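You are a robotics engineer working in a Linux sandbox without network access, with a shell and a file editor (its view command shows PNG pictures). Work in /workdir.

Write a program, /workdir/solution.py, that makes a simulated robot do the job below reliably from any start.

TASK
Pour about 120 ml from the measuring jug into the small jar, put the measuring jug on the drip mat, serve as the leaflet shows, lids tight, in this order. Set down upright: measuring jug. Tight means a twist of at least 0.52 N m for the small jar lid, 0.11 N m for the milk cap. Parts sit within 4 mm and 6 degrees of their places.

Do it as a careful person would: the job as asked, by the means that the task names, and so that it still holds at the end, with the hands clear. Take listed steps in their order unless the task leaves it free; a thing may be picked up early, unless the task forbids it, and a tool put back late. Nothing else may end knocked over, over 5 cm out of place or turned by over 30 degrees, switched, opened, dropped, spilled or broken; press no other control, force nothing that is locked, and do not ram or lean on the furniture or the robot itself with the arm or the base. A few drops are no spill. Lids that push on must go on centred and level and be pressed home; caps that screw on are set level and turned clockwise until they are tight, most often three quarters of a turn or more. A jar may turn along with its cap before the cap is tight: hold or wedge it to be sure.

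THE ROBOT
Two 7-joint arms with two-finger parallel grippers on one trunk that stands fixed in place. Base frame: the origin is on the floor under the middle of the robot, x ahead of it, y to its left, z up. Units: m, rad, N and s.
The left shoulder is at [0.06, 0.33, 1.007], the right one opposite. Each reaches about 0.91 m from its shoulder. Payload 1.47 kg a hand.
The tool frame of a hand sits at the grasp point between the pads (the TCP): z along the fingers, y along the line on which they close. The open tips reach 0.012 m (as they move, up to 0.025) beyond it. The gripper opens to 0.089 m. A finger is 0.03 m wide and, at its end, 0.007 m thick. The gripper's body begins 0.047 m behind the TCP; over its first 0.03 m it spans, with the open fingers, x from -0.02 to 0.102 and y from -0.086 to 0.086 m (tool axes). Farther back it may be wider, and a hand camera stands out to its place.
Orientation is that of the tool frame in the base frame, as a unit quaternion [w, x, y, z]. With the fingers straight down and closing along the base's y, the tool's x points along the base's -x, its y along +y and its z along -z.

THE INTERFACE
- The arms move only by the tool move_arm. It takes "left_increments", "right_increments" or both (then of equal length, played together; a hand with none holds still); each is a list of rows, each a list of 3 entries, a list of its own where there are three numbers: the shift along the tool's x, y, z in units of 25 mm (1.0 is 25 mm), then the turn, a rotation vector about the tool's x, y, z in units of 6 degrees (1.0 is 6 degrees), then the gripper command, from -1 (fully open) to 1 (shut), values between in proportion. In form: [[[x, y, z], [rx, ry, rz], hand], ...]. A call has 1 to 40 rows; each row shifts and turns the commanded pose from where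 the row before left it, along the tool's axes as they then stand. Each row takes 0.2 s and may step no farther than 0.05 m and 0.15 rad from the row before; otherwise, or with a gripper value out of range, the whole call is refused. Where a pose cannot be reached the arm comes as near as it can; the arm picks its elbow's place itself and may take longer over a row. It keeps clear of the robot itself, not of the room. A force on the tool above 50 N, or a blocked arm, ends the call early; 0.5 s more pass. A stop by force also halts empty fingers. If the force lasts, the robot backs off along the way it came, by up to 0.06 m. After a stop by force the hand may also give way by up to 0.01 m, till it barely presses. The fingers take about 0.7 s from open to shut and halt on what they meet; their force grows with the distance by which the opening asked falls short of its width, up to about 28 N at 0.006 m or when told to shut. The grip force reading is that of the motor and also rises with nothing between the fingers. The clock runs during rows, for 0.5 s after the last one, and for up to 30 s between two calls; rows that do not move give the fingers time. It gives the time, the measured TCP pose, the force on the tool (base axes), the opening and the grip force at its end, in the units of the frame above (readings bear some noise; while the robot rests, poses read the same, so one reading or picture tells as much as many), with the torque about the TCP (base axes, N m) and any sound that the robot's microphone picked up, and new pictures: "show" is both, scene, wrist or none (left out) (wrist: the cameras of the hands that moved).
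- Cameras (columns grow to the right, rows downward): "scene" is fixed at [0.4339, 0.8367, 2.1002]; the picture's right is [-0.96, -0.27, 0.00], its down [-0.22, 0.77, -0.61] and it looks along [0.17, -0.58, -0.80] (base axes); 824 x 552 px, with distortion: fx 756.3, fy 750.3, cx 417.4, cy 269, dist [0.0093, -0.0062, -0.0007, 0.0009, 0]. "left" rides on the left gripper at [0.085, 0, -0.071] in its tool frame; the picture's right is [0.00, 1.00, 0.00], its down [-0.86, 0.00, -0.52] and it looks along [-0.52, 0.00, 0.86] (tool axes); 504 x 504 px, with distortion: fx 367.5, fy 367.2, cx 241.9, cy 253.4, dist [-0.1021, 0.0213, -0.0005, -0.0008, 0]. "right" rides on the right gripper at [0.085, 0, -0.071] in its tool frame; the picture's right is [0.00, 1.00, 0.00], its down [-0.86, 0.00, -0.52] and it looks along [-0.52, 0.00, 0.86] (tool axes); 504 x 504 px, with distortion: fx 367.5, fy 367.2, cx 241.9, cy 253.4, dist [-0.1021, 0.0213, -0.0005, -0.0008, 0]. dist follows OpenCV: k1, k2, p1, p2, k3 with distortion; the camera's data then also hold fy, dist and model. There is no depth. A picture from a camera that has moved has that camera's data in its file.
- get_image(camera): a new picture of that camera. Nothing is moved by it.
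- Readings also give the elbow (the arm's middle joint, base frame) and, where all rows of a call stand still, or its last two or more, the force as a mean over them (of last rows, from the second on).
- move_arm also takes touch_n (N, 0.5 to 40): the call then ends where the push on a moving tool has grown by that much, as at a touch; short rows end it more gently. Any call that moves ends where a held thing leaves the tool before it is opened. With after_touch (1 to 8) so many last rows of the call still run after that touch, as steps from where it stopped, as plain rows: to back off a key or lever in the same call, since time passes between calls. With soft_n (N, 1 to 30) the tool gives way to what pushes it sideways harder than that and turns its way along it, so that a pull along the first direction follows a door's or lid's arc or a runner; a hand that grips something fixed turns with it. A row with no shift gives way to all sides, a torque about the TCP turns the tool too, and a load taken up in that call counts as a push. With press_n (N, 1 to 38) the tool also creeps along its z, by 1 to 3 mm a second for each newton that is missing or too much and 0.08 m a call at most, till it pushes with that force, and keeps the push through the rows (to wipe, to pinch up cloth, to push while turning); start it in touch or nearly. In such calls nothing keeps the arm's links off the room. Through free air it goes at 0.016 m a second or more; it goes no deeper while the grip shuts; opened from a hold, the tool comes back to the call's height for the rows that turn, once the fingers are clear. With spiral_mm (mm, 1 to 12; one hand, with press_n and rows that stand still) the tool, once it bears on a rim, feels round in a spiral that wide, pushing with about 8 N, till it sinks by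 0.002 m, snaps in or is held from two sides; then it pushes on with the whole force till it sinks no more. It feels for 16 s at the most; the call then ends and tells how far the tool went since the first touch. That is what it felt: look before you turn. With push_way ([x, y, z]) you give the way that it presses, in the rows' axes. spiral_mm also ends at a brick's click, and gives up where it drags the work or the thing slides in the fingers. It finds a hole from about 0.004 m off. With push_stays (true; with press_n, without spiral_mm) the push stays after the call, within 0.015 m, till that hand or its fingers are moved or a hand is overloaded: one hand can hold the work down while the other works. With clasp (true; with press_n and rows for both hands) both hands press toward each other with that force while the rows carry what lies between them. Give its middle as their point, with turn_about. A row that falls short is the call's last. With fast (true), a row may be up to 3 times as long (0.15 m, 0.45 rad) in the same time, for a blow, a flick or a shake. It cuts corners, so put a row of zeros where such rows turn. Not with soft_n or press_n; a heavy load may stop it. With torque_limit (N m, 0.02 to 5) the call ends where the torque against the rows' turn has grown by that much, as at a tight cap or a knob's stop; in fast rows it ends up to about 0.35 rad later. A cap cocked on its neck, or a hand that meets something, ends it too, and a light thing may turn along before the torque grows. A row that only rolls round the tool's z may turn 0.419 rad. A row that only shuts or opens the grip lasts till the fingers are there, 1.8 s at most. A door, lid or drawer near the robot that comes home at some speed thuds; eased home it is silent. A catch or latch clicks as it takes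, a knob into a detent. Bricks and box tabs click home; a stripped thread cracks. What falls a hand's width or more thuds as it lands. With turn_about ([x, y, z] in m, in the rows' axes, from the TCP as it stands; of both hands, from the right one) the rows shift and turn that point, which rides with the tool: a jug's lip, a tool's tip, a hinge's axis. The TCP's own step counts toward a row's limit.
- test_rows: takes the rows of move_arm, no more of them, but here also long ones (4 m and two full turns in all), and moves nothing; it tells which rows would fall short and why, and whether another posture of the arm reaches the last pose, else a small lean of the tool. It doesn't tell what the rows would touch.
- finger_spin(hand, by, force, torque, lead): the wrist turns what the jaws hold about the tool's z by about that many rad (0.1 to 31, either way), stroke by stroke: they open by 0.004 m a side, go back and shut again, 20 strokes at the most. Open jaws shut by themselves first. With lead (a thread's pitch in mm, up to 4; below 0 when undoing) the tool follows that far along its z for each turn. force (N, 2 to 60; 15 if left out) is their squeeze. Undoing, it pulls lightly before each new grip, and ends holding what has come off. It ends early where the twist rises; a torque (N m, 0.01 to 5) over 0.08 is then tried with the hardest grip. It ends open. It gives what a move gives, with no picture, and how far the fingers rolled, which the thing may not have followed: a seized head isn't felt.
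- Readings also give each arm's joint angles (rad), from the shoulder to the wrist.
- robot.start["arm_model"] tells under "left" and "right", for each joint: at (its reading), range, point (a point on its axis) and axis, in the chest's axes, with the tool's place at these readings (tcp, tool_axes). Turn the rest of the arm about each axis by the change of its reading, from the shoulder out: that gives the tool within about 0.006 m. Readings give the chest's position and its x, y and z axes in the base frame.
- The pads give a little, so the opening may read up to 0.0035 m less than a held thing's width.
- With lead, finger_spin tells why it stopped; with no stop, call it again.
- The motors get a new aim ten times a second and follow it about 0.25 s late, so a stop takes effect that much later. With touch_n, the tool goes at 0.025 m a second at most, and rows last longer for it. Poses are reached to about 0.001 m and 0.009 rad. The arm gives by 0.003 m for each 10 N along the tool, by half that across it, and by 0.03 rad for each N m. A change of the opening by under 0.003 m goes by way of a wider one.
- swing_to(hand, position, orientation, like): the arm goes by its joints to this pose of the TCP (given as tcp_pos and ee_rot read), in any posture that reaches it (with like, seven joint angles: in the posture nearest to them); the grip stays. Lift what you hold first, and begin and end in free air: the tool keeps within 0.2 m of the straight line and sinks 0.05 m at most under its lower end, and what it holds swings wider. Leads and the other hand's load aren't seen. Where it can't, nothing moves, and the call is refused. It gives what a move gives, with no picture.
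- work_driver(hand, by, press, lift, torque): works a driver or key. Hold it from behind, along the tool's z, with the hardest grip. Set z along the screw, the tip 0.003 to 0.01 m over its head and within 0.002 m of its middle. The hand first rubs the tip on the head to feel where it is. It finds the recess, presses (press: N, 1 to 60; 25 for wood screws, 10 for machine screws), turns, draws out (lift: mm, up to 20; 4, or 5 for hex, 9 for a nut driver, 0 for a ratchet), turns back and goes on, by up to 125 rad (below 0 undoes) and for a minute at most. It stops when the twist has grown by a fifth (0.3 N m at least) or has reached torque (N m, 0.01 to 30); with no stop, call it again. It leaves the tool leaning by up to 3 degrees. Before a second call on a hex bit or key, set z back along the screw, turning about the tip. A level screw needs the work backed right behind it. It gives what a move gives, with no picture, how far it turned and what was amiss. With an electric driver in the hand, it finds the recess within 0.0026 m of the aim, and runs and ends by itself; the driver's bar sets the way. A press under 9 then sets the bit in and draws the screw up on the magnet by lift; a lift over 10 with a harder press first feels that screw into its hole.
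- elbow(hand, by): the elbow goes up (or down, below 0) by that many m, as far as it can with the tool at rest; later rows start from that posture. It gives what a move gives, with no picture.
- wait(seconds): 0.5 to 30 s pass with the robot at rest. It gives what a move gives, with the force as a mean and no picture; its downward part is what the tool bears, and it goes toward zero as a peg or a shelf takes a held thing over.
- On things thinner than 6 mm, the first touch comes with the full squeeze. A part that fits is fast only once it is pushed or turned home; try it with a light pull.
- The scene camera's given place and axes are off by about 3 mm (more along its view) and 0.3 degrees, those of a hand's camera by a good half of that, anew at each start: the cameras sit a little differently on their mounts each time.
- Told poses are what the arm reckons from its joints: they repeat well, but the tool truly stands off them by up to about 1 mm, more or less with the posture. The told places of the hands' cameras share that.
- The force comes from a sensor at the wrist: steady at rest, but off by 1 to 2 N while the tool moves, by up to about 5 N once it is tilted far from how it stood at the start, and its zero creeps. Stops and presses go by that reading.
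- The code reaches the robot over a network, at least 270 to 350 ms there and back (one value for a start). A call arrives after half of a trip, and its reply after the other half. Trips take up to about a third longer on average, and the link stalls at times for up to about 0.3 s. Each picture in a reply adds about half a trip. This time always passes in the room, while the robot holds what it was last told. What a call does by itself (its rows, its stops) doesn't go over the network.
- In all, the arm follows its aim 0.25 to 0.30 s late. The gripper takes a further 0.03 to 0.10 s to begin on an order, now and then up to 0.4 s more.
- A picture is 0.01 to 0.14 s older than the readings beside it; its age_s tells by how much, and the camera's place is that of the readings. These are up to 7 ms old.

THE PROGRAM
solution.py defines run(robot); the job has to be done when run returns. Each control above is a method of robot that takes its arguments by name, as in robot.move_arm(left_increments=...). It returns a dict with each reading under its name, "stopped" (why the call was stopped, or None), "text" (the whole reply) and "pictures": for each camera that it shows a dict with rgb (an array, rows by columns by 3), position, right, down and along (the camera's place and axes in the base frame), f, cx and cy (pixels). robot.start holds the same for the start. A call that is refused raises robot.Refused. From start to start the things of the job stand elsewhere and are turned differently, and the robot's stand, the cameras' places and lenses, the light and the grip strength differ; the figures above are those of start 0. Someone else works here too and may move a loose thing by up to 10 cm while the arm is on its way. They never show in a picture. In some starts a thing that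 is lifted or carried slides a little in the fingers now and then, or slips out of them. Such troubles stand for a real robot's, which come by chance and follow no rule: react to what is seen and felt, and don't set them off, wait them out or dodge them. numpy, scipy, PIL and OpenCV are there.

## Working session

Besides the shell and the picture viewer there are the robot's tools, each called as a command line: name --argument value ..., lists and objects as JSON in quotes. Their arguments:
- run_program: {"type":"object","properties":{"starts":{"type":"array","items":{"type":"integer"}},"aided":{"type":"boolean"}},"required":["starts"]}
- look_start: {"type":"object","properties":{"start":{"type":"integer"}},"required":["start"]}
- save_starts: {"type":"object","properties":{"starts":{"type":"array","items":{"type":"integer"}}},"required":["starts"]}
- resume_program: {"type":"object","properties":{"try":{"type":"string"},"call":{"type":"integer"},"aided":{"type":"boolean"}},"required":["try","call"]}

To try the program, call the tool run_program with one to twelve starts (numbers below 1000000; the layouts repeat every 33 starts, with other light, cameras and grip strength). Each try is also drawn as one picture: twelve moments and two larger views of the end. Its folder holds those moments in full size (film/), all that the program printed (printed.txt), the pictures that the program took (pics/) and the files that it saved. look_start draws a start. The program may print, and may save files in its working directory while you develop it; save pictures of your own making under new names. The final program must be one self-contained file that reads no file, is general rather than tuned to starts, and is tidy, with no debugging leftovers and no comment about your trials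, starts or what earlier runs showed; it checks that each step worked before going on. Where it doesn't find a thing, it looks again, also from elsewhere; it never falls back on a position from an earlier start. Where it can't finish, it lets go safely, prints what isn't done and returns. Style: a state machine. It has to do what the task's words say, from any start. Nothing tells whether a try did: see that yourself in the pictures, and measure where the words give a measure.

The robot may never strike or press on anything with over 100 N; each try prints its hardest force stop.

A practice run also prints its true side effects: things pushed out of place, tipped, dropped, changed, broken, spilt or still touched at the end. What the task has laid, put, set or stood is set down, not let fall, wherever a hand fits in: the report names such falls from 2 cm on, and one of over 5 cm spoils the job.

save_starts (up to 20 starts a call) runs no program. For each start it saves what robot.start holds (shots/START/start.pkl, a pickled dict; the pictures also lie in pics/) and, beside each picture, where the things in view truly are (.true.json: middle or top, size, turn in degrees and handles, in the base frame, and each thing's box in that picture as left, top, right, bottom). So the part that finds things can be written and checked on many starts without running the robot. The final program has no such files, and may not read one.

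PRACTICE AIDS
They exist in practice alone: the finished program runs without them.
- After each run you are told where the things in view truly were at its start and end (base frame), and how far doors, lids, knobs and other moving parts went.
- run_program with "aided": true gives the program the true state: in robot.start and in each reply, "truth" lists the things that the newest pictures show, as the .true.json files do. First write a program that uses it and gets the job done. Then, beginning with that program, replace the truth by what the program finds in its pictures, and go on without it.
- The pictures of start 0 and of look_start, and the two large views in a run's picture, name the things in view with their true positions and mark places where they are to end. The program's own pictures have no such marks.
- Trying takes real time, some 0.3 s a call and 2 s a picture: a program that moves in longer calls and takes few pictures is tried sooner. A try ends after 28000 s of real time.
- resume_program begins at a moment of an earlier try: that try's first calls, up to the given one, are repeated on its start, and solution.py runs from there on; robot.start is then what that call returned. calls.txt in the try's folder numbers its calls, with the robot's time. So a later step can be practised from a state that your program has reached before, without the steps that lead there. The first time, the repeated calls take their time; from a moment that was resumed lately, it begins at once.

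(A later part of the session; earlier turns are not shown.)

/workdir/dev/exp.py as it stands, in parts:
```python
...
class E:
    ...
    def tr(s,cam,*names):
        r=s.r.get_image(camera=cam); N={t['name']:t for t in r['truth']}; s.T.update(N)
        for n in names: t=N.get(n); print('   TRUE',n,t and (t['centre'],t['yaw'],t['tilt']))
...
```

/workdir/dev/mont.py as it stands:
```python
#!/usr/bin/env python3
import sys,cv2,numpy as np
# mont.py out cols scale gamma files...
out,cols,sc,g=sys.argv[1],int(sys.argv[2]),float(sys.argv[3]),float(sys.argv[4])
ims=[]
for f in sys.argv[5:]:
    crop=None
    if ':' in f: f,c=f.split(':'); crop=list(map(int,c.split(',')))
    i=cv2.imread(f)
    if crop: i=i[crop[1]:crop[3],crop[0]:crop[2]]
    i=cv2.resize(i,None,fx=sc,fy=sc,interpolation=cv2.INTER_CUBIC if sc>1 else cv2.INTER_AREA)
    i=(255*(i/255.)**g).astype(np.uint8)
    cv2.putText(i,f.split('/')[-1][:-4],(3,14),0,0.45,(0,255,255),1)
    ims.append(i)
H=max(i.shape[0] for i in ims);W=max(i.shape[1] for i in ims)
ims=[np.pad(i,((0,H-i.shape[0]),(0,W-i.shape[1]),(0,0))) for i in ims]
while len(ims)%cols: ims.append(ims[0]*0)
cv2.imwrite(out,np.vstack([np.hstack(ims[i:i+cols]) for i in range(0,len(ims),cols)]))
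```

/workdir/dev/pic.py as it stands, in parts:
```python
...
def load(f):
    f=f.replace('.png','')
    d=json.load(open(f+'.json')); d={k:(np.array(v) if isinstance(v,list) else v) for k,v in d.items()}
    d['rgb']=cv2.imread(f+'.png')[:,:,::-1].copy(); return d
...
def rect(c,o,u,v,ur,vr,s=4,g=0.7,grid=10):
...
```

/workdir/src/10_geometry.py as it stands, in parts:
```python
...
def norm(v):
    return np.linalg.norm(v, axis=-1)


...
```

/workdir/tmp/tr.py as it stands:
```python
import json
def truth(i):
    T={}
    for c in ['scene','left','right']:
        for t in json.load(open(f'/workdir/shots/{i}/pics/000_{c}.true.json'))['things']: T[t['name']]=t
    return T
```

View /workdir/tmp/m.png

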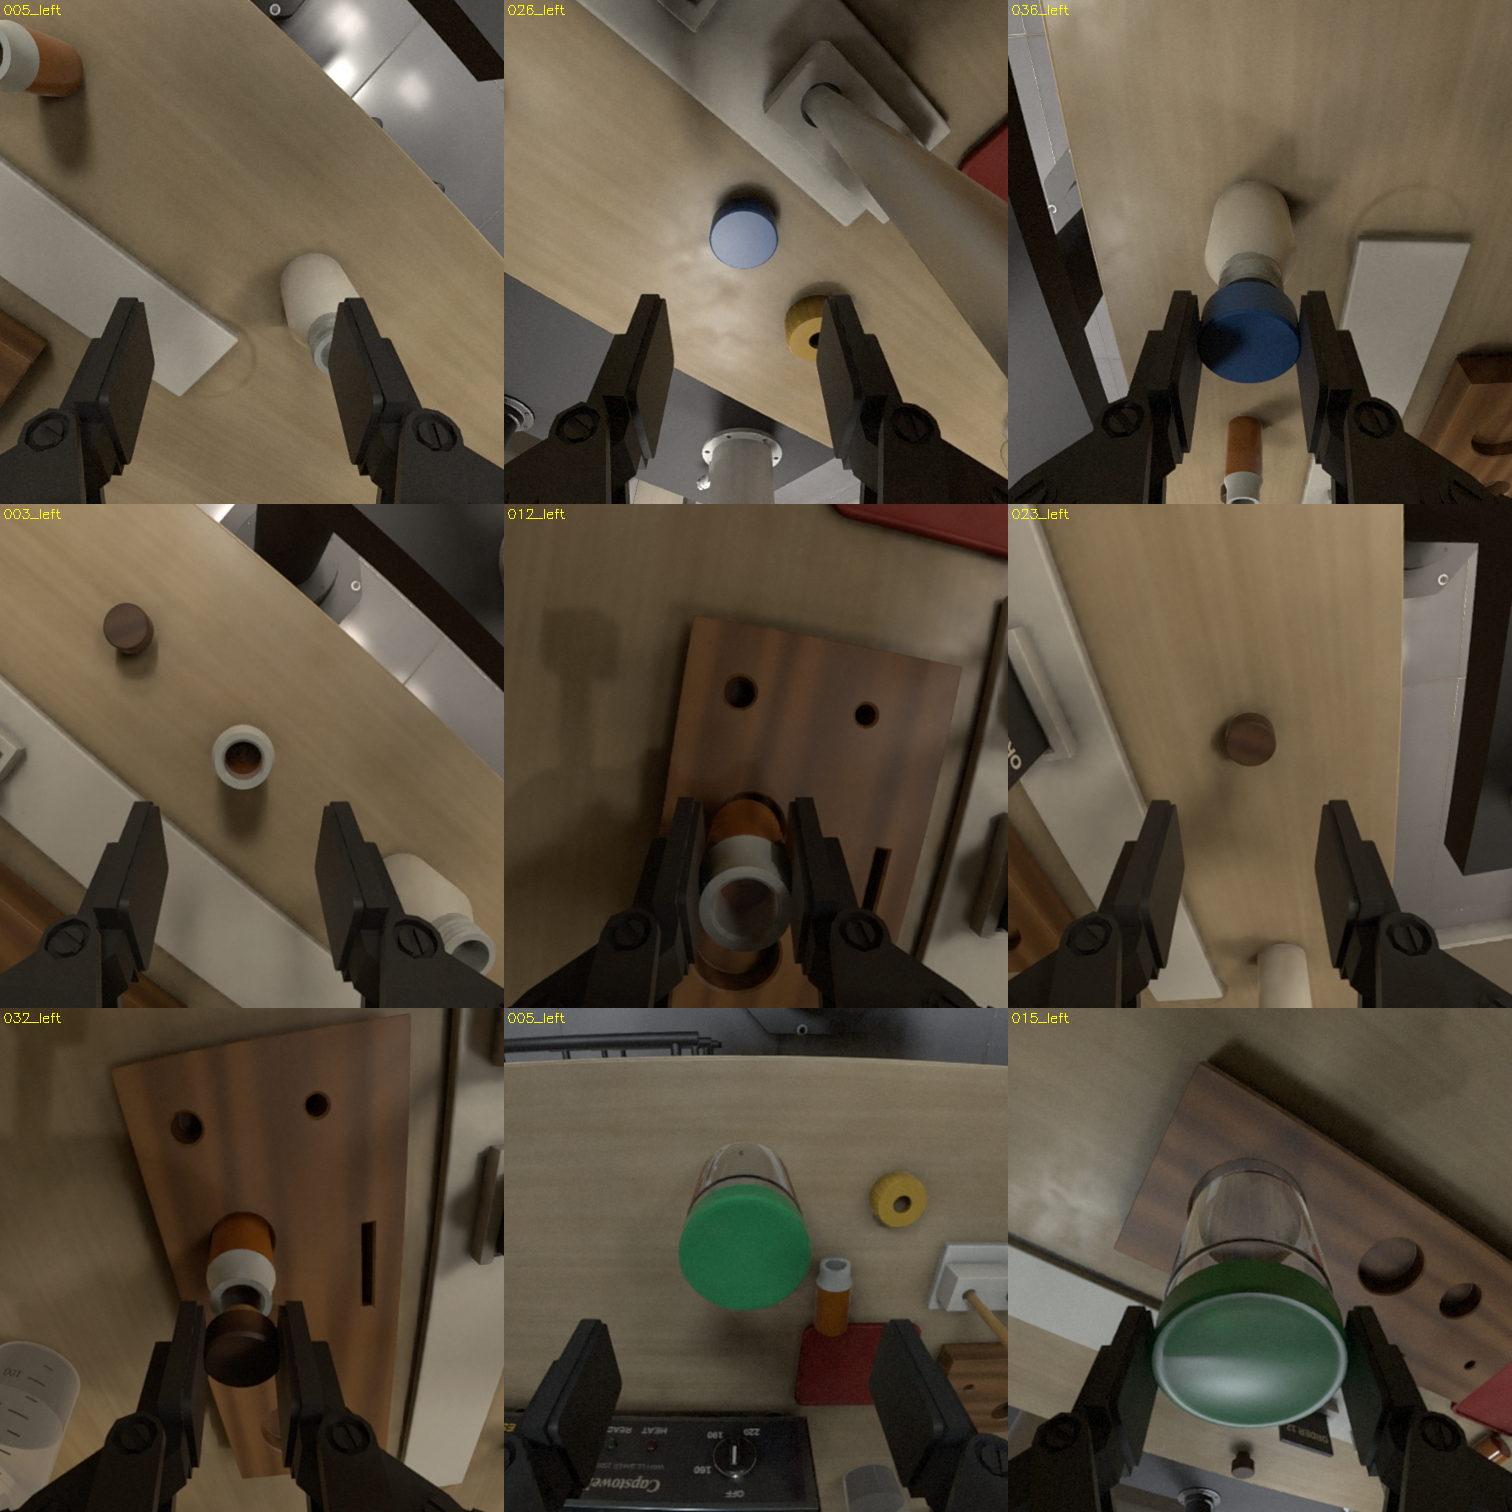

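```bash
cd /workdir && grep -v '^reach' runs/007_start15/printed.txt | sed -n '14,70p' | grep -v 'little milk' | cut -c1-110; echo; grep -v '^reach' runs/007_start11/printed.txt | cut -c1-110 | head -24
```

```text
   TRUE milk cap ([0.412, 0.384, 0.974], 9.0, 0)
turn50 [0.4124, 0.384, 0.9938] [-3.1, -0.3, 11.8] [-0.18, 0.09, 0.02] 0.0335 yaw=-10.0 t=75.2  {}
   TRUE milk cap ([0.412, 0.384, 0.974], -41.0, 0)
turn50 [0.4125, 0.3844, 0.993] [-1.1, -0.2, 10.1] [-0.06, 0.02, 0.03] 0.0335 yaw=-59.7 t=77.7  {}
   TRUE milk cap ([0.412, 0.385, 0.973], -91.0, 0)
turn50 [0.4118, 0.3839, 0.9926] [-2.4, 0.0, 11.1] [-0.04, 0.11, 0.04] 0.0335 yaw=-109.6 t=80.2  {}
   TRUE milk cap ([0.412, 0.385, 0.973], -140.0, 0)
turn50 [0.4112, 0.385, 0.9921] [-2.7, 0.9, 11.8] [-0.06, 0.06, 0.02] 0.0335 yaw=-159.6 t=82.7  {}
   TRUE milk cap ([0.413, 0.385, 0.973], 170.0, 0)
turn-250 [0.411, 0.385, 0.986] [0.1, 0.2, 0.1] [-0.02, 0.0, 0.01] 0.0497 yaw=90.3 t=87.8  {}
turn50 [0.4122, 0.3848, 0.9854] [-0.7, -1.3, 10.9] [-0.04, 0.15, 0.03] 0.0328 yaw=40.2 t=91.0  {}
   TRUE milk cap ([0.413, 0.386, 0.972], 119.0, 0)
turn50 [0.4127, 0.3851, 0.985] [-3.7, 0.6, 13.0] [0.0, 0.09, 0.02] 0.0328 yaw=-9.8 t=93.7  {}
   TRUE milk cap ([0.413, 0.385, 0.972], 69.0, 0)
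turn50 [0.4128, 0.3852, 0.9845] [-1.3, 0.9, 10.6] [-0.13, 0.0, 0.04] 0.0328 yaw=-59.6 t=96.2  {}
   TRUE milk cap ([0.413, 0.385, 0.971], 19.0, 0)
turn50 [0.4131, 0.3852, 0.984] [0.5, 0.7, 11.7] [-0.02, 0.08, 0.03] 0.0328 yaw=-109.6 t=98.7  {}
   TRUE milk cap ([0.413, 0.385, 0.971], -31.0, 0)
turn50 [0.4133, 0.3848, 0.9836] [0.3, -0.2, 12.5] [-0.1, -0.02, 0.02] 0.0328 yaw=-159.6 t=101.3  {}
   TRUE milk cap ([0.413, 0.385, 0.971], -81.0, 0)
turn10 [0.4137, 0.3847, 0.9835] [-2.0, 0.1, 19.0] [-0.11, 0.05, 0.03] 0.0328 yaw=-169.7 t=104.3  {}
   TRUE milk cap ([0.414, 0.385, 0.97], -91.0, 0)
turn10 [0.4138, 0.3844, 0.9833] [-3.0, 1.9, 24.2] [-0.07, 0.03, 0.03] 0.0328 yaw=-179.4 t=107.2  {}
   TRUE milk cap ([0.414, 0.385, 0.97], -101.0, 0)
turn10 [0.4145, 0.3847, 0.9829] [-3.4, -0.5, 29.8] [0.0, -0.03, 0.12] 0.0328 yaw=170.6 t=110.2  {}
   TRUE milk cap ([0.414, 0.385, 0.97], -111.0, 0)

grip [0.353, -0.1599, 1.0107] [-0.2, -0.1, 0.1] [0.03, -0.02, 0.0] 0.0636 yaw=-179.9 t=13.4  {}
lift [0.3535, -0.1591, 1.0703] [-0.2, -0.2, -2.2] [0.04, -0.01, 0.0] 0.0636 yaw=-179.9 t=15.2  {}
   TRUE small jar ([0.551, 0.263, 0.984], -156.0, 1)
   TRUE small jar lid ([0.564, 0.269, 1.031], -156.0, 0)
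down [0.5655, 0.27, 1.0249] [-0.2, 0.2, -1.5] [-0.03, -0.05, -0.01] 0.0636 yaw=30.0 t=26.2 stopped in row 2 (l
   TRUE small jar lid ([0.566, 0.27, 1.012], -156.0, 0)
   TRUE serving board ([0.565, 0.18, 0.913], -90.0, 0)
spiral [0.561, 0.2707, 1.0244] [1.7, -2.3, 5.4] [-0.28, -0.05, 0.04] 0.0631 yaw=32.5 t=44.5  {'the left tool w
   TRUE small jar lid ([0.561, 0.27, 1.013], -157.0, 2)
turn-15 [0.5633, 0.272, 1.0238] [4.2, -0.9, 13.4] [-0.04, -0.09, -0.21] 0.0631 yaw=46.7 t=48.0  {}
press [0.5643, 0.2722, 1.0095] [-2.5, -0.4, 36.5] [0.26, 0.41, -0.01] 0.0627 yaw=47.4 t=50.9  {}
turn-15 [0.5656, 0.2721, 1.0093] [0.9, 0.5, 35.4] [0.37, 0.48, -0.46] 0.0627 yaw=61.5 t=53.9  {}
   TRUE small jar ([0.556, 0.259, 0.965], -130.0, 0)
   TRUE small jar lid ([0.566, 0.271, 1.012], -130.0, 0)
   TRUE serving board ([0.565, 0.18, 0.913], -90.0, 0)
side [0.5657, 0.2719, 1.0092] [-3.2, 1.4, 37.6] [0.33, 0.53, -0.14] 0.0631 yaw=62.3 t=55.7  {}
turn-10 [0.5658, 0.2717, 1.0091] [-1.6, 1.4, 35.1] [0.25, 0.6, -0.4] 0.0631 yaw=71.8 t=57.6  {}
side [0.5661, 0.2716, 1.0091] [-6.7, 0.8, 37.4] [0.21, 0.67, -0.13] 0.0631 yaw=72.4 t=58.8  {}
turn-10 [0.5661, 0.2711, 1.0089] [-6.3, 1.4, 37.6] [0.19, 0.86, -0.41] 0.0631 yaw=81.7 t=60.9  {}
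side [0.5664, 0.271, 1.0089] [-8.4, 1.1, 37.0] [0.07, 0.75, -0.18] 0.0631 yaw=82.1 t=62.1  {}
turn-10 [0.5662, 0.2727, 1.0085] [-9.2, 3.5, 36.6] [-0.06, 0.81, -0.47] 0.0631 yaw=91.8 t=64.2  {}
side [0.5664, 0.2726, 1.0085] [-11.4, 3.4, 37.0] [-0.04, 0.85, -0.28] 0.0631 yaw=92.1 t=65.3  {}
turn-10 [0.5662, 0.2719, 1.0087] [-13.3, 2.5, 35.5] [-0.11, 0.8, -0.5] 0.0631 yaw=101.4 t=67.3  {}
   TRUE small jar ([0.566, 0.253, 0.965], -94.0, 0)
```

```bash
cd /workdir && cat > tmp/dist.py <<'E'
import sys; sys.path.insert(0,'tmp')
from tr import truth
import numpy as np, cv2
im=np.full((620,1000,3),255,np.uint8)
col={'small jar lid':(0,160,0),'measuring jug':(120,120,120),'drip mat':(0,0,200),'little milk bottle':(150,200,200),'milk cap':(220,60,0),'syrup vial':(0,130,255),'vial cork':(20,40,80),'steel straw':(0,0,0),'wooden stirrer':(200,0,200),'order tag':(200,200,0)}
P=lambda p:(int(500-p[1]*900),int(300-p[0]*900))
cv2.rectangle(im,P((.058,.15)),P((-.058,-.15)),(0,0,0)); cv2.line(im,P((-.293,.5)),P((-.293,-.5)),(0,0,0))
for a in np.arange(-.5,.51,.1):
    cv2.putText(im,'%.1f'%a,P((.31,a)),0,.4,(0,0,0)); cv2.putText(im,'%.1f'%a,P((a,.55)),0,.4,(0,0,0))
for i in range(33):
    T=truth(i)
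    B=np.array(T['serving board']['centre'][:2]) if 'serving board' in T else np.array(T['pump collar']['centre'][:2])+[.205,.23]
    miss=[n for n in list(col)+['serving board','garnish holder'] if n not in T]
    if miss: print(i,miss)
    for n,c in col.items():
        if n in T:
            p=np.array(T[n]['centre'][:2])-B; cv2.circle(im,P(p),5,c,-1)
            if n in('measuring jug',):
                a=np.radians(T[n]['yaw']); cv2.line(im,P(p),P(p+.02*np.array([np.cos(a),np.sin(a)])),c,2)
            if n not in('steel straw','wooden stirrer','order tag'): cv2.putText(im,str(i),P(p+[.004,-.005]),0,.3,c)
cv2.imwrite('tmp/m.png',im)
print(truth(3)['syrup vial']); print(truth(0).keys())
E
python3 tmp/dist.py
```

```text
Traceback (most recent call last):
  File "/workdir/tmp/dist.py", line 12, in <module>
    B=np.array(T['serving board']['centre'][:2]) if 'serving board' in T else np.array(T['pump collar']['centre'][:2])+[.205,.23]
                                                                                       ~^^^^^^^^^^^^^^^
KeyError: 'pump collar'
```

View /workdir/tmp/m.png

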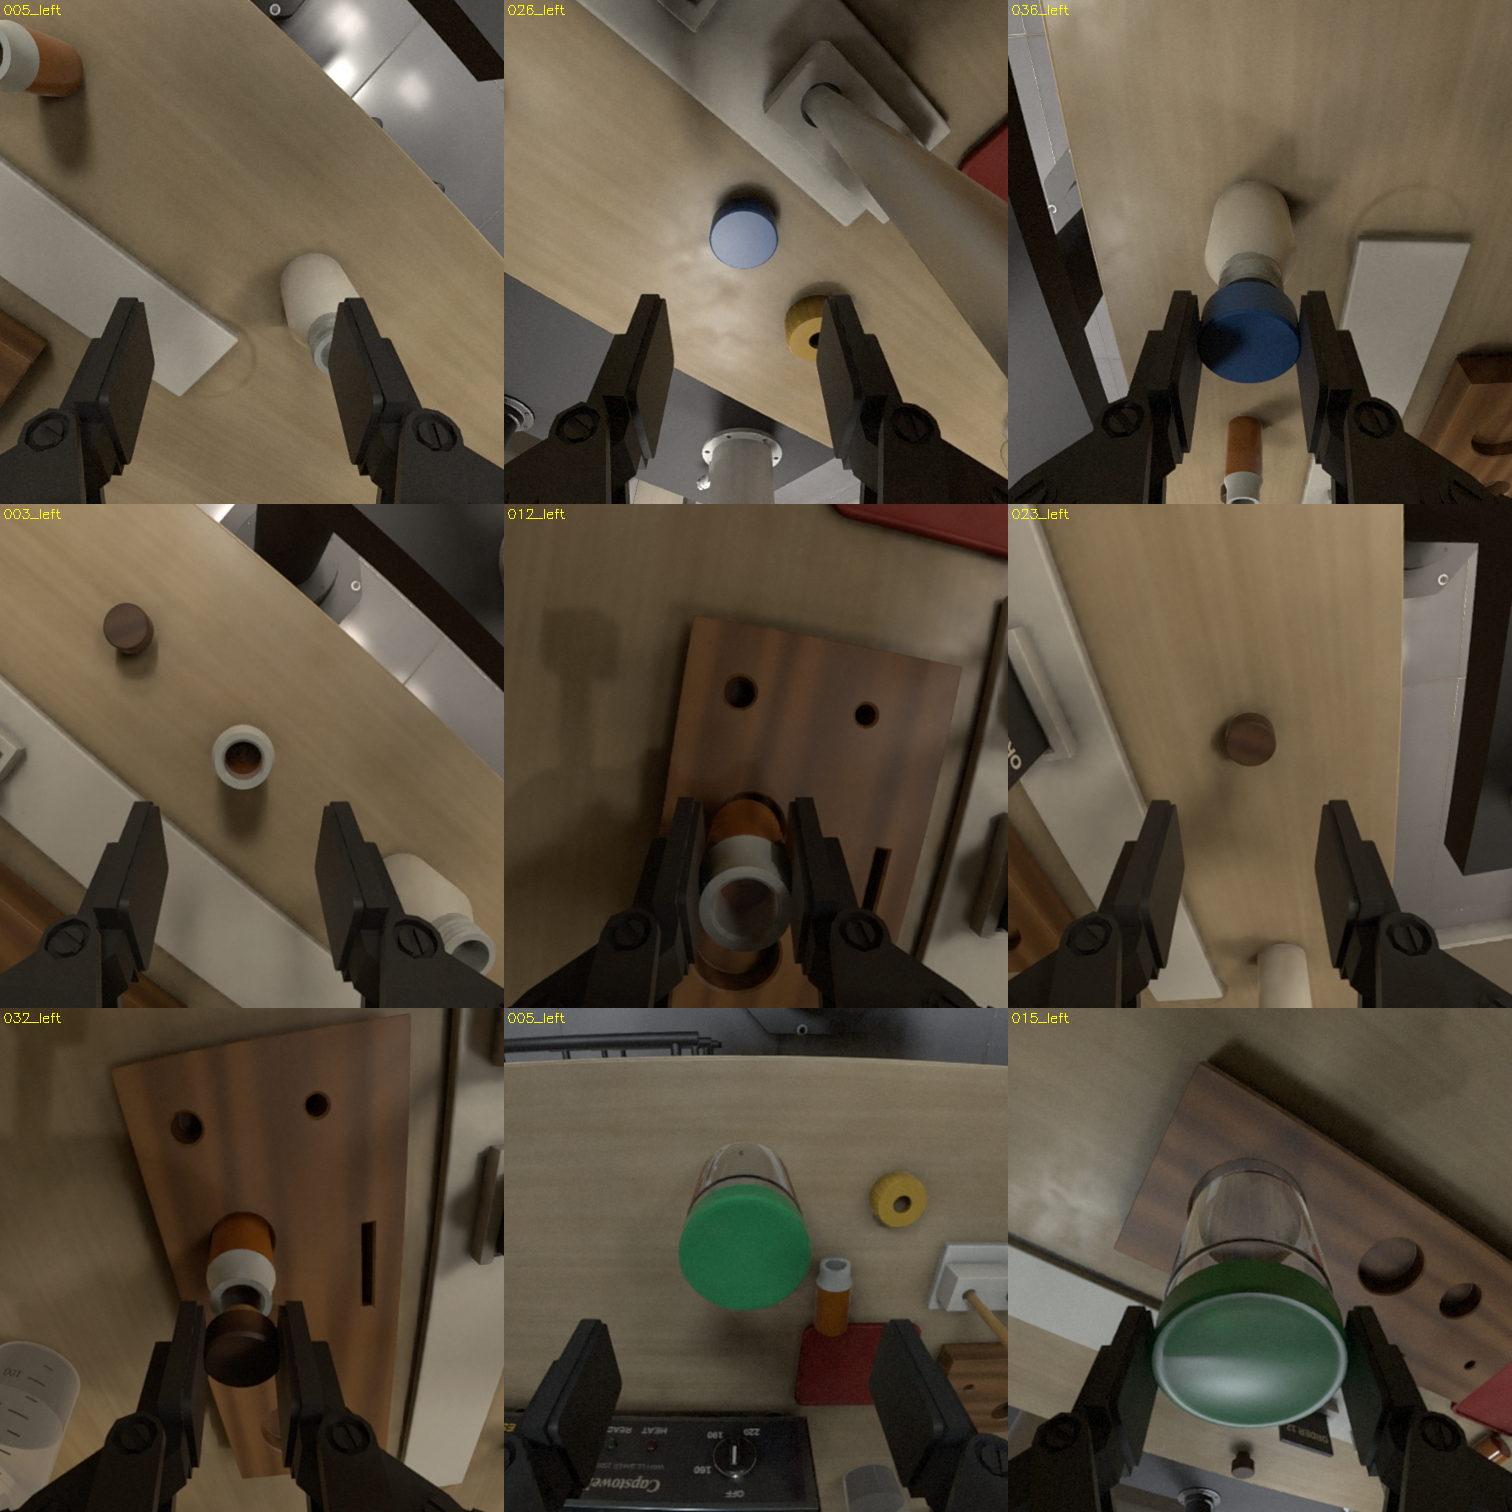

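```bash
cd /workdir && python3 -c "
import sys; sys.path.insert(0,'tmp')
from tr import truth
for k,v in truth(0).items(): print(k,{a:b for a,b in v.items() if a not in('name','box')})
" | cut -c1-230
```

```text
measuring jug {'centre': [0.904, 0.159, 0.961], 'size': [0.117, 0.085, 0.122], 'yaw': 118.0, 'tilt': 0, 'foot_top_z': [0.9, 1.022], 'handles': [[0.879, 0.205, 0.974]]}
small jar {'centre': [0.503, -0.255, 0.951], 'size': [0.095, 0.064, 0.102], 'yaw': 87.0, 'tilt': 0, 'foot_top_z': [0.9, 1.002], 'handles': [[0.505, -0.215, 0.953]]}
drip mat {'centre': [0.656, -0.28, 0.903], 'size': [0.11, 0.11, 0.007], 'yaw': 95.0, 'tilt': 0, 'foot_top_z': [0.9, 0.907]}
little milk bottle {'centre': [0.564, 0.381, 0.937], 'size': [0.04, 0.04, 0.074], 'yaw': -133.0, 'tilt': 0, 'foot_top_z': [0.9, 0.974]}
syrup vial {'centre': [0.508, 0.216, 0.931], 'size': [0.028, 0.028, 0.062], 'yaw': 93.0, 'tilt': 0, 'foot_top_z': [0.9, 0.962]}
steel straw {'centre': [0.589, -0.051, 0.988], 'size': [0.012, 0.012, 0.16], 'yaw': -89.0, 'tilt': 0, 'foot_top_z': [0.908, 1.068]}
wooden stirrer {'centre': [0.589, -0.091, 0.983], 'size': [0.014, 0.014, 0.15], 'yaw': -89.0, 'tilt': 0, 'foot_top_z': [0.908, 1.058]}
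order tag {'centre': [0.587, 0.031, 0.931], 'size': [0.05, 0.005, 0.046], 'yaw': -89.0, 'tilt': 0, 'foot_top_z': [0.908, 0.954]}
small jar lid {'centre': [0.502, -0.271, 0.998], 'size': [0.064, 0.064, 0.014], 'yaw': 87.0, 'tilt': 0, 'foot_top_z': [0.991, 1.005]}
milk cap {'centre': [0.49, -0.008, 0.907], 'size': [0.034, 0.034, 0.014], 'yaw': 10.0, 'tilt': 0, 'foot_top_z': [0.9, 0.914]}
vial cork {'centre': [0.651, 0.375, 0.91], 'size': [0.024, 0.024, 0.021], 'yaw': -94.0, 'tilt': 0, 'foot_top_z': [0.9, 0.921]}
garnish holder {'centre': [0.586, 0.113, 0.915], 'size': [0.44, 0.064, 0.03], 'yaw': -89.0, 'tilt': 0, 'foot_top_z': [0.9, 0.93]}
```

```bash
cd /workdir && python3 -c "
import sys,collections; sys.path.insert(0,'tmp')
from tr import truth
C=collections.defaultdict(list)
for i in range(33):
  for k,v in truth(i).items(): C[k].append(i)
for k,v in C.items(): print(k,len(v), truth(v[0])[k] if len(v)<30 else '')
" | cut -c1-330; ls tmp; ls runs/007_start11/pics | head; python3 -c "
import pickle;d=pickle.load(open('/workdir/shots/0/start.pkl','rb'));print(d.keys());print({k:v for k,v in d['pictures']['left'].items() if k!='rgb'})"
```

```text
measuring jug 33 
small jar 33 
drip mat 33 
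little milk bottle 33 
syrup vial 33 
steel straw 33 
wooden stirrer 33 
order tag 33 
small jar lid 33 
milk cap 32 
vial cork 33 
garnish holder 27 {'name': 'garnish holder', 'centre': [0.586, 0.113, 0.915], 'size': [0.44, 0.064, 0.03], 'yaw': -89.0, 'tilt': 0, 'foot_top_z': [0.9, 0.93], 'box': [266, 283, 518, 322]}
pump collar 31 
waffle heat dial 19 {'name': 'waffle heat dial', 'centre': [0.582, -0.169, 0.964], 'handles': [[0.576, -0.169, 0.964]], 'moves': 'turns', 'axis': [1.0, 0.0, 0.0], 'pivot': [0.589, -0.169, 0.964], 'now': 0.0, 'shut_open': [0.0, 210.0], 'box': [164, 327, 193, 356]}
serving board 6 {'name': 'serving board', 'centre': [0.565, 0.18, 0.913], 'size': [0.3, 0.116, 0.026], 'yaw': -90.0, 'tilt': 0, 'foot_top_z': [0.9, 0.926], 'box': [313, 270, 518, 343]}
waffle iron lid 1 {'name': 'waffle iron lid', 'centre': [0.761, -0.268, 1.127], 'handles': [[0.563, -0.268, 1.136]], 'moves': 'turns', 'axis': [0.0, 1.0, 0.0], 'pivot': [0.876, -0.268, 1.157], 'now': -0.0, 'shut_open': [0.0, 86.0], 'box': [73, 414, 258, 519]}
a.png
dist.py
k.py
m.png
m0.png
m1.png
m2.png
m3.png
m4.png
m5.png
ov.py
tr.py
000_left.json
000_left.png
000_right.json
000_right.png
000_scene.json
000_scene.png
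005_left.json
005_left.png
015_left.json
015_left.png
dict_keys(['stopped', 'text', 'time_s', 'left_tcp_pos', 'left_ee_rot', 'left_force', 'left_moment', 'left_width', 'left_grasp_force', 'left_joint angles', 'left_elbow', 'right_tcp_pos', 'right_ee_rot', 'right_force', 'right_moment', 'right_width', 'right_grasp_force', 'right_joint angles', 'right_elbow', 'chest position', 'chest axes', 'pictures', 'arm_model'])
{'position': array([0.2227, 0.0897, 1.3243]), 'right': array([-0.001 ,  1.    , -0.0023]), 'down': array([0.8567, 0.002 , 0.5159]), 'along': array([ 0.5159, -0.0014, -0.8567]), 'f': 367.5, 'cx': 241.9, 'cy': 253.4, 'fy': 367.2, 'dist': array([-0.1021,  0.0213, -0.0005, -0.0008,  0.    ]), 'model': 'radial', 'age_s': 0.04}
```

```bash
cd /workdir && cat >> tmp/tr.py <<'E'
def board(i):
    import numpy as np
    T=truth(i)
    if 'serving board' in T: return np.array(T['serving board']['centre'][:2])
    if 'pump collar' in T: return (np.array(T['pump collar']['centre'][:2])+[.205,.23]).round(3)
    return {0:np.array([.715,.08]),28:np.array([.715,.13])}.get(i)
E
python3 -c "
import sys; sys.path.insert(0,'tmp')
from tr import *
print([(i,board(i) if board(i) is None else tuple(board(i).tolist())) for i in range(33)])
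"; sed -i 's/from tr import truth/from tr import */; s/^    B=np.array.*/    B=board(i)/' tmp/dist.py; python3 tmp/dist.py | tail -3
```

```text
[(0, (0.715, 0.08)), (1, (0.565, 0.18)), (2, (0.615, 0.03)), (3, (0.715, 0.18)), (4, (0.615, 0.08)), (5, (0.615, 0.13)), (6, (0.665, 0.18)), (7, (0.615, 0.08)), (8, (0.715, 0.18)), (9, (0.665, 0.03)), (10, (0.615, 0.18)), (11, (0.565, 0.18)), (12, (0.615, 0.08)), (13, (0.615, 0.23)), (14, (0.715, 0.18)), (15, (0.615, 0.13)), (16, (0.665, 0.03)), (17, (0.565, 0.33)), (18, (0.615, 0.03)), (19, (0.615, 0.23)), (20, (0.565, 0.18)), (21, (0.665, 0.23)), (22, (0.615, 0.18)), (23, (0.665, 0.23)), (24, (0.665, 0.13)), (25, (0.615, 0.23)), (26, None), (27, (0.615, 0.08)), (28, (0.715, 0.13)), (29, (0.665, 0.03)), (30, (0.665, 0.18)), (31, (0.665, 0.23)), (32, (0.615, 0.18))]
24 ['serving board']
25 ['serving board']
26 ['serving board']Traceback (most recent call last):
  File "/workdir/tmp/dist.py", line 17, in <module>
    p=np.array(T[n]['centre'][:2])-B; cv2.circle(im,P(p),5,c,-1)
      ~~~~~~~~~~~~~~~~~~~~~~~~~~~~^~
TypeError: unsupported operand type(s) for -: 'float' and 'NoneType'
```

```bash
cd /workdir && sed -i 's/28:np.array(\[.715,.13\])/26:np.array([.615,-.02])/' tmp/tr.py && python3 tmp/dist.py | grep -v "^[0-9]* \['serving board'\]" | cut -c1-200
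```

```text
2 ['milk cap']
3 ['serving board', 'garnish holder']
13 ['serving board', 'garnish holder']
14 ['serving board', 'garnish holder']
17 ['serving board', 'garnish holder']
23 ['serving board', 'garnish holder']
32 ['serving board', 'garnish holder']
{'name': 'syrup vial', 'centre': [0.642, 0.285, 0.931], 'size': [0.028, 0.028, 0.062], 'yaw': -157.0, 'tilt': 46, 'foot_top_z': [0.896, 0.965]}
dict_keys(['measuring jug', 'small jar', 'drip mat', 'little milk bottle', 'syrup vial', 'steel straw', 'wooden stirrer', 'order tag', 'small jar lid', 'milk cap', 'vial cork', 'garnish holder'])
```

View /workdir/tmp/m.png

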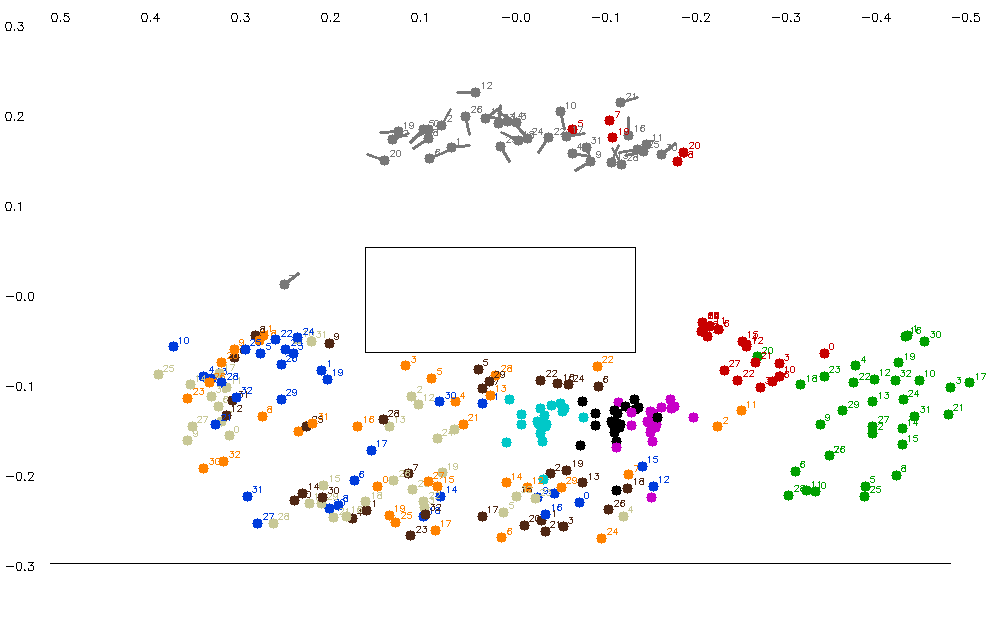

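```bash
cd /workdir
cat > tmp/prof.py <<'E'
import sys; sys.path.insert(0,'dev')
from pic import *
def side(f,c,h,w=26,s=7):
    cam=load(f); c=np.array(c,float); d=c-cam['position']; d[2]=0; d/=np.linalg.norm(d); u=np.array([d[1],-d[0],0])
    return rect(cam,c,u,[0,0,1],(-w,w),(-15,h),s,0.6,5)
E
ls runs/00[3-6]*/pics/*.png | wc -l; python3 dev/mont.py tmp/m.png 6 0.5 0.8 $(ls runs/003_start0/pics/*.png runs/006*/pics/*.png runs/007_start{23,81}/pics/*.png| grep -v -e 000_ -e scene | head -42);  ls runs/003_start0/pics/*.png runs/006*/pics/*.png runs/007_start{23,81}/pics/*.png| grep -v -e 000_ -e scene | head -42 | sed 's/runs.//;s/pics.//' | paste - - - - - -
```

```text
86
003_start0/002_left.png	003_start0/005_left.png	003_start0/007_left.png	003_start0/009_left.png	003_start0/012_left.png	003_start0/014_left.png
003_start0/017_left.png	003_start0/019_left.png	003_start0/022_right.png	006_start10/004_left.png	006_start10/006_left.png	006_start10/010_left.png
006_start10/014_left.png	006_start10/017_left.png	006_start10/024_left.png	006_start11/002_right.png	006_start11/006_right.png	006_start15/004_left.png
006_start15/006_left.png	006_start15/008_left.png	006_start15/011_left.png	006_start15/013_left.png	006_start15/015_left.png	006_start15/018_left.png
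006_start15/020_left.png	006_start15/022_left.png	006_start15/028_right.png	006_start15/030_right.png	006_start15/032_right.png	006_start15/036_right.png
006_start15/038_right.png	006_start44/002_right.png	006_start44/006_right.png	006_start7/004_left.png	006_start7/006_left.png	006_start7/009_left.png
006_start7/011_left.png	006_start7/014_left.png	006_start7/018_left.png	006_start7/020_left.png	006_start7/023_left.png	007_start23/005_left.png
```

View /workdir/tmp/m.png

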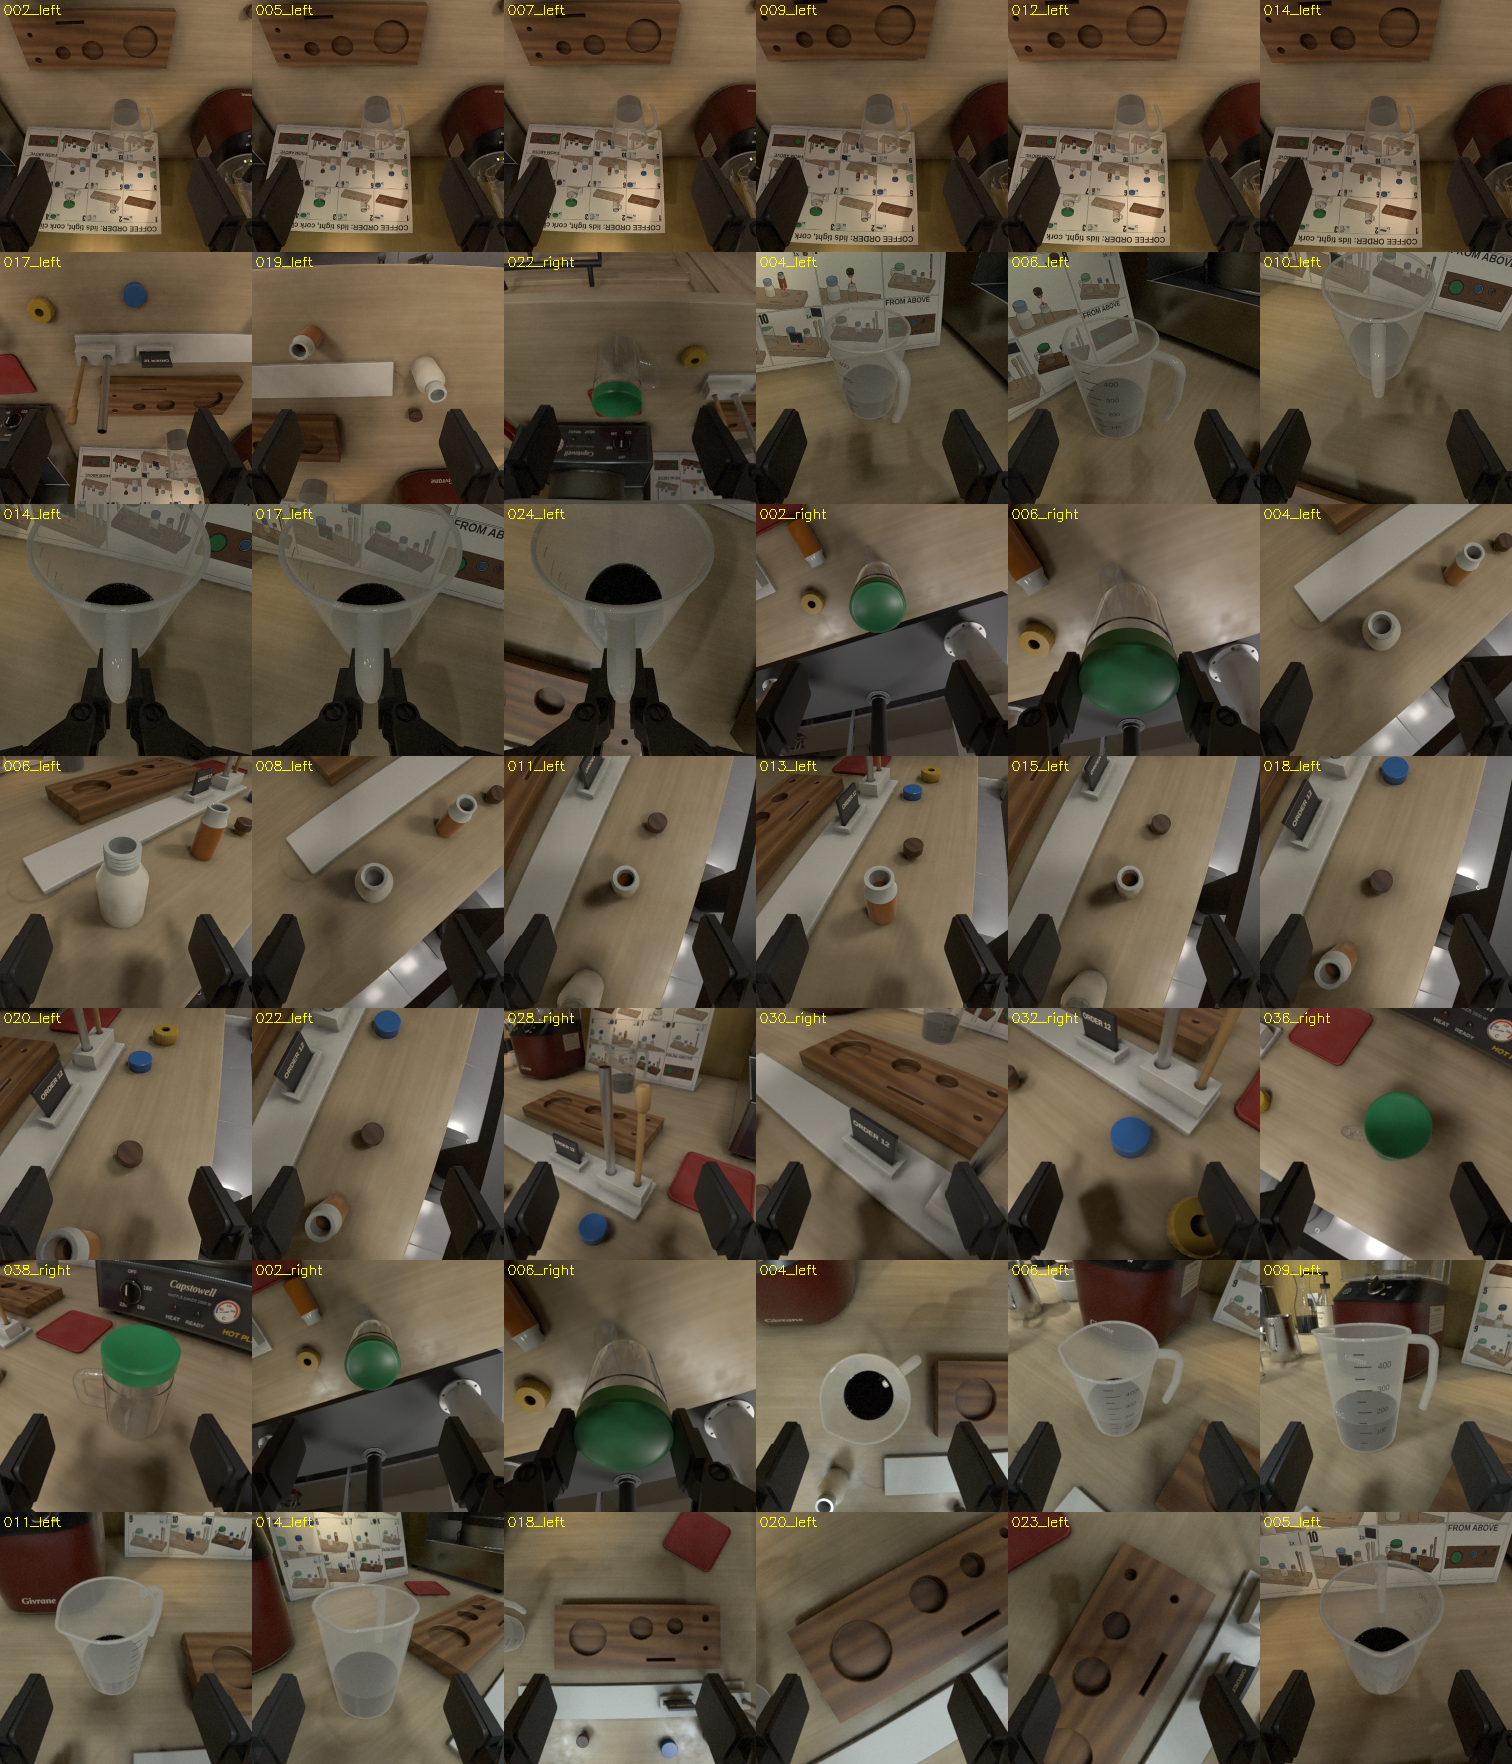

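```bash
cd /workdir && cat >> tmp/prof.py <<'E'
sys.path.insert(0,'tmp')
from tr import *
if __name__=='__main__':
    T=truth(15); R='runs/006_start15/pics/'
    ft=lambda n:[*T[n]['centre'][:2],T[n]['foot_top_z'][0]]
    a=[side(R+'006_left',ft('little milk bottle'),95),side(R+'013_left',ft('syrup vial'),95,20),side(R+'006_left',ft('syrup vial'),95,20),side(R+'013_left',ft('vial cork'),95,20),side(R+'038_right',[*T['small jar lid']['centre'][:2],.9],139,70,5)]
    b=side(R+'028_right',ft('wooden stirrer'),177.5,20,4)
    cv2.imwrite('tmp/m.png',np.hstack([x[:770] for x in a+[b]]))
    h=T['garnish holder'];print(h); y=np.radians(h['yaw']); u=np.array([np.cos(y),np.sin(y),0]); v=np.cross([0,0,1],u)
    cv2.imwrite('tmp/m1.png',np.vstack([np.hstack([rect(load(R+f),[*h['centre'][:2],z],u,v,(40,230),(-40,40),4,.7,10) for f in('032_right','028_right')]) for z in(.908,.918,.93)]))
E
python3 tmp/prof.py
```

```text
{'name': 'garnish holder', 'centre': [0.499, 0.155, 0.915], 'size': [0.44, 0.064, 0.03], 'yaw': -91.0, 'tilt': 0, 'foot_top_z': [0.9, 0.93], 'box': [330, 217, 518, 264]}
```

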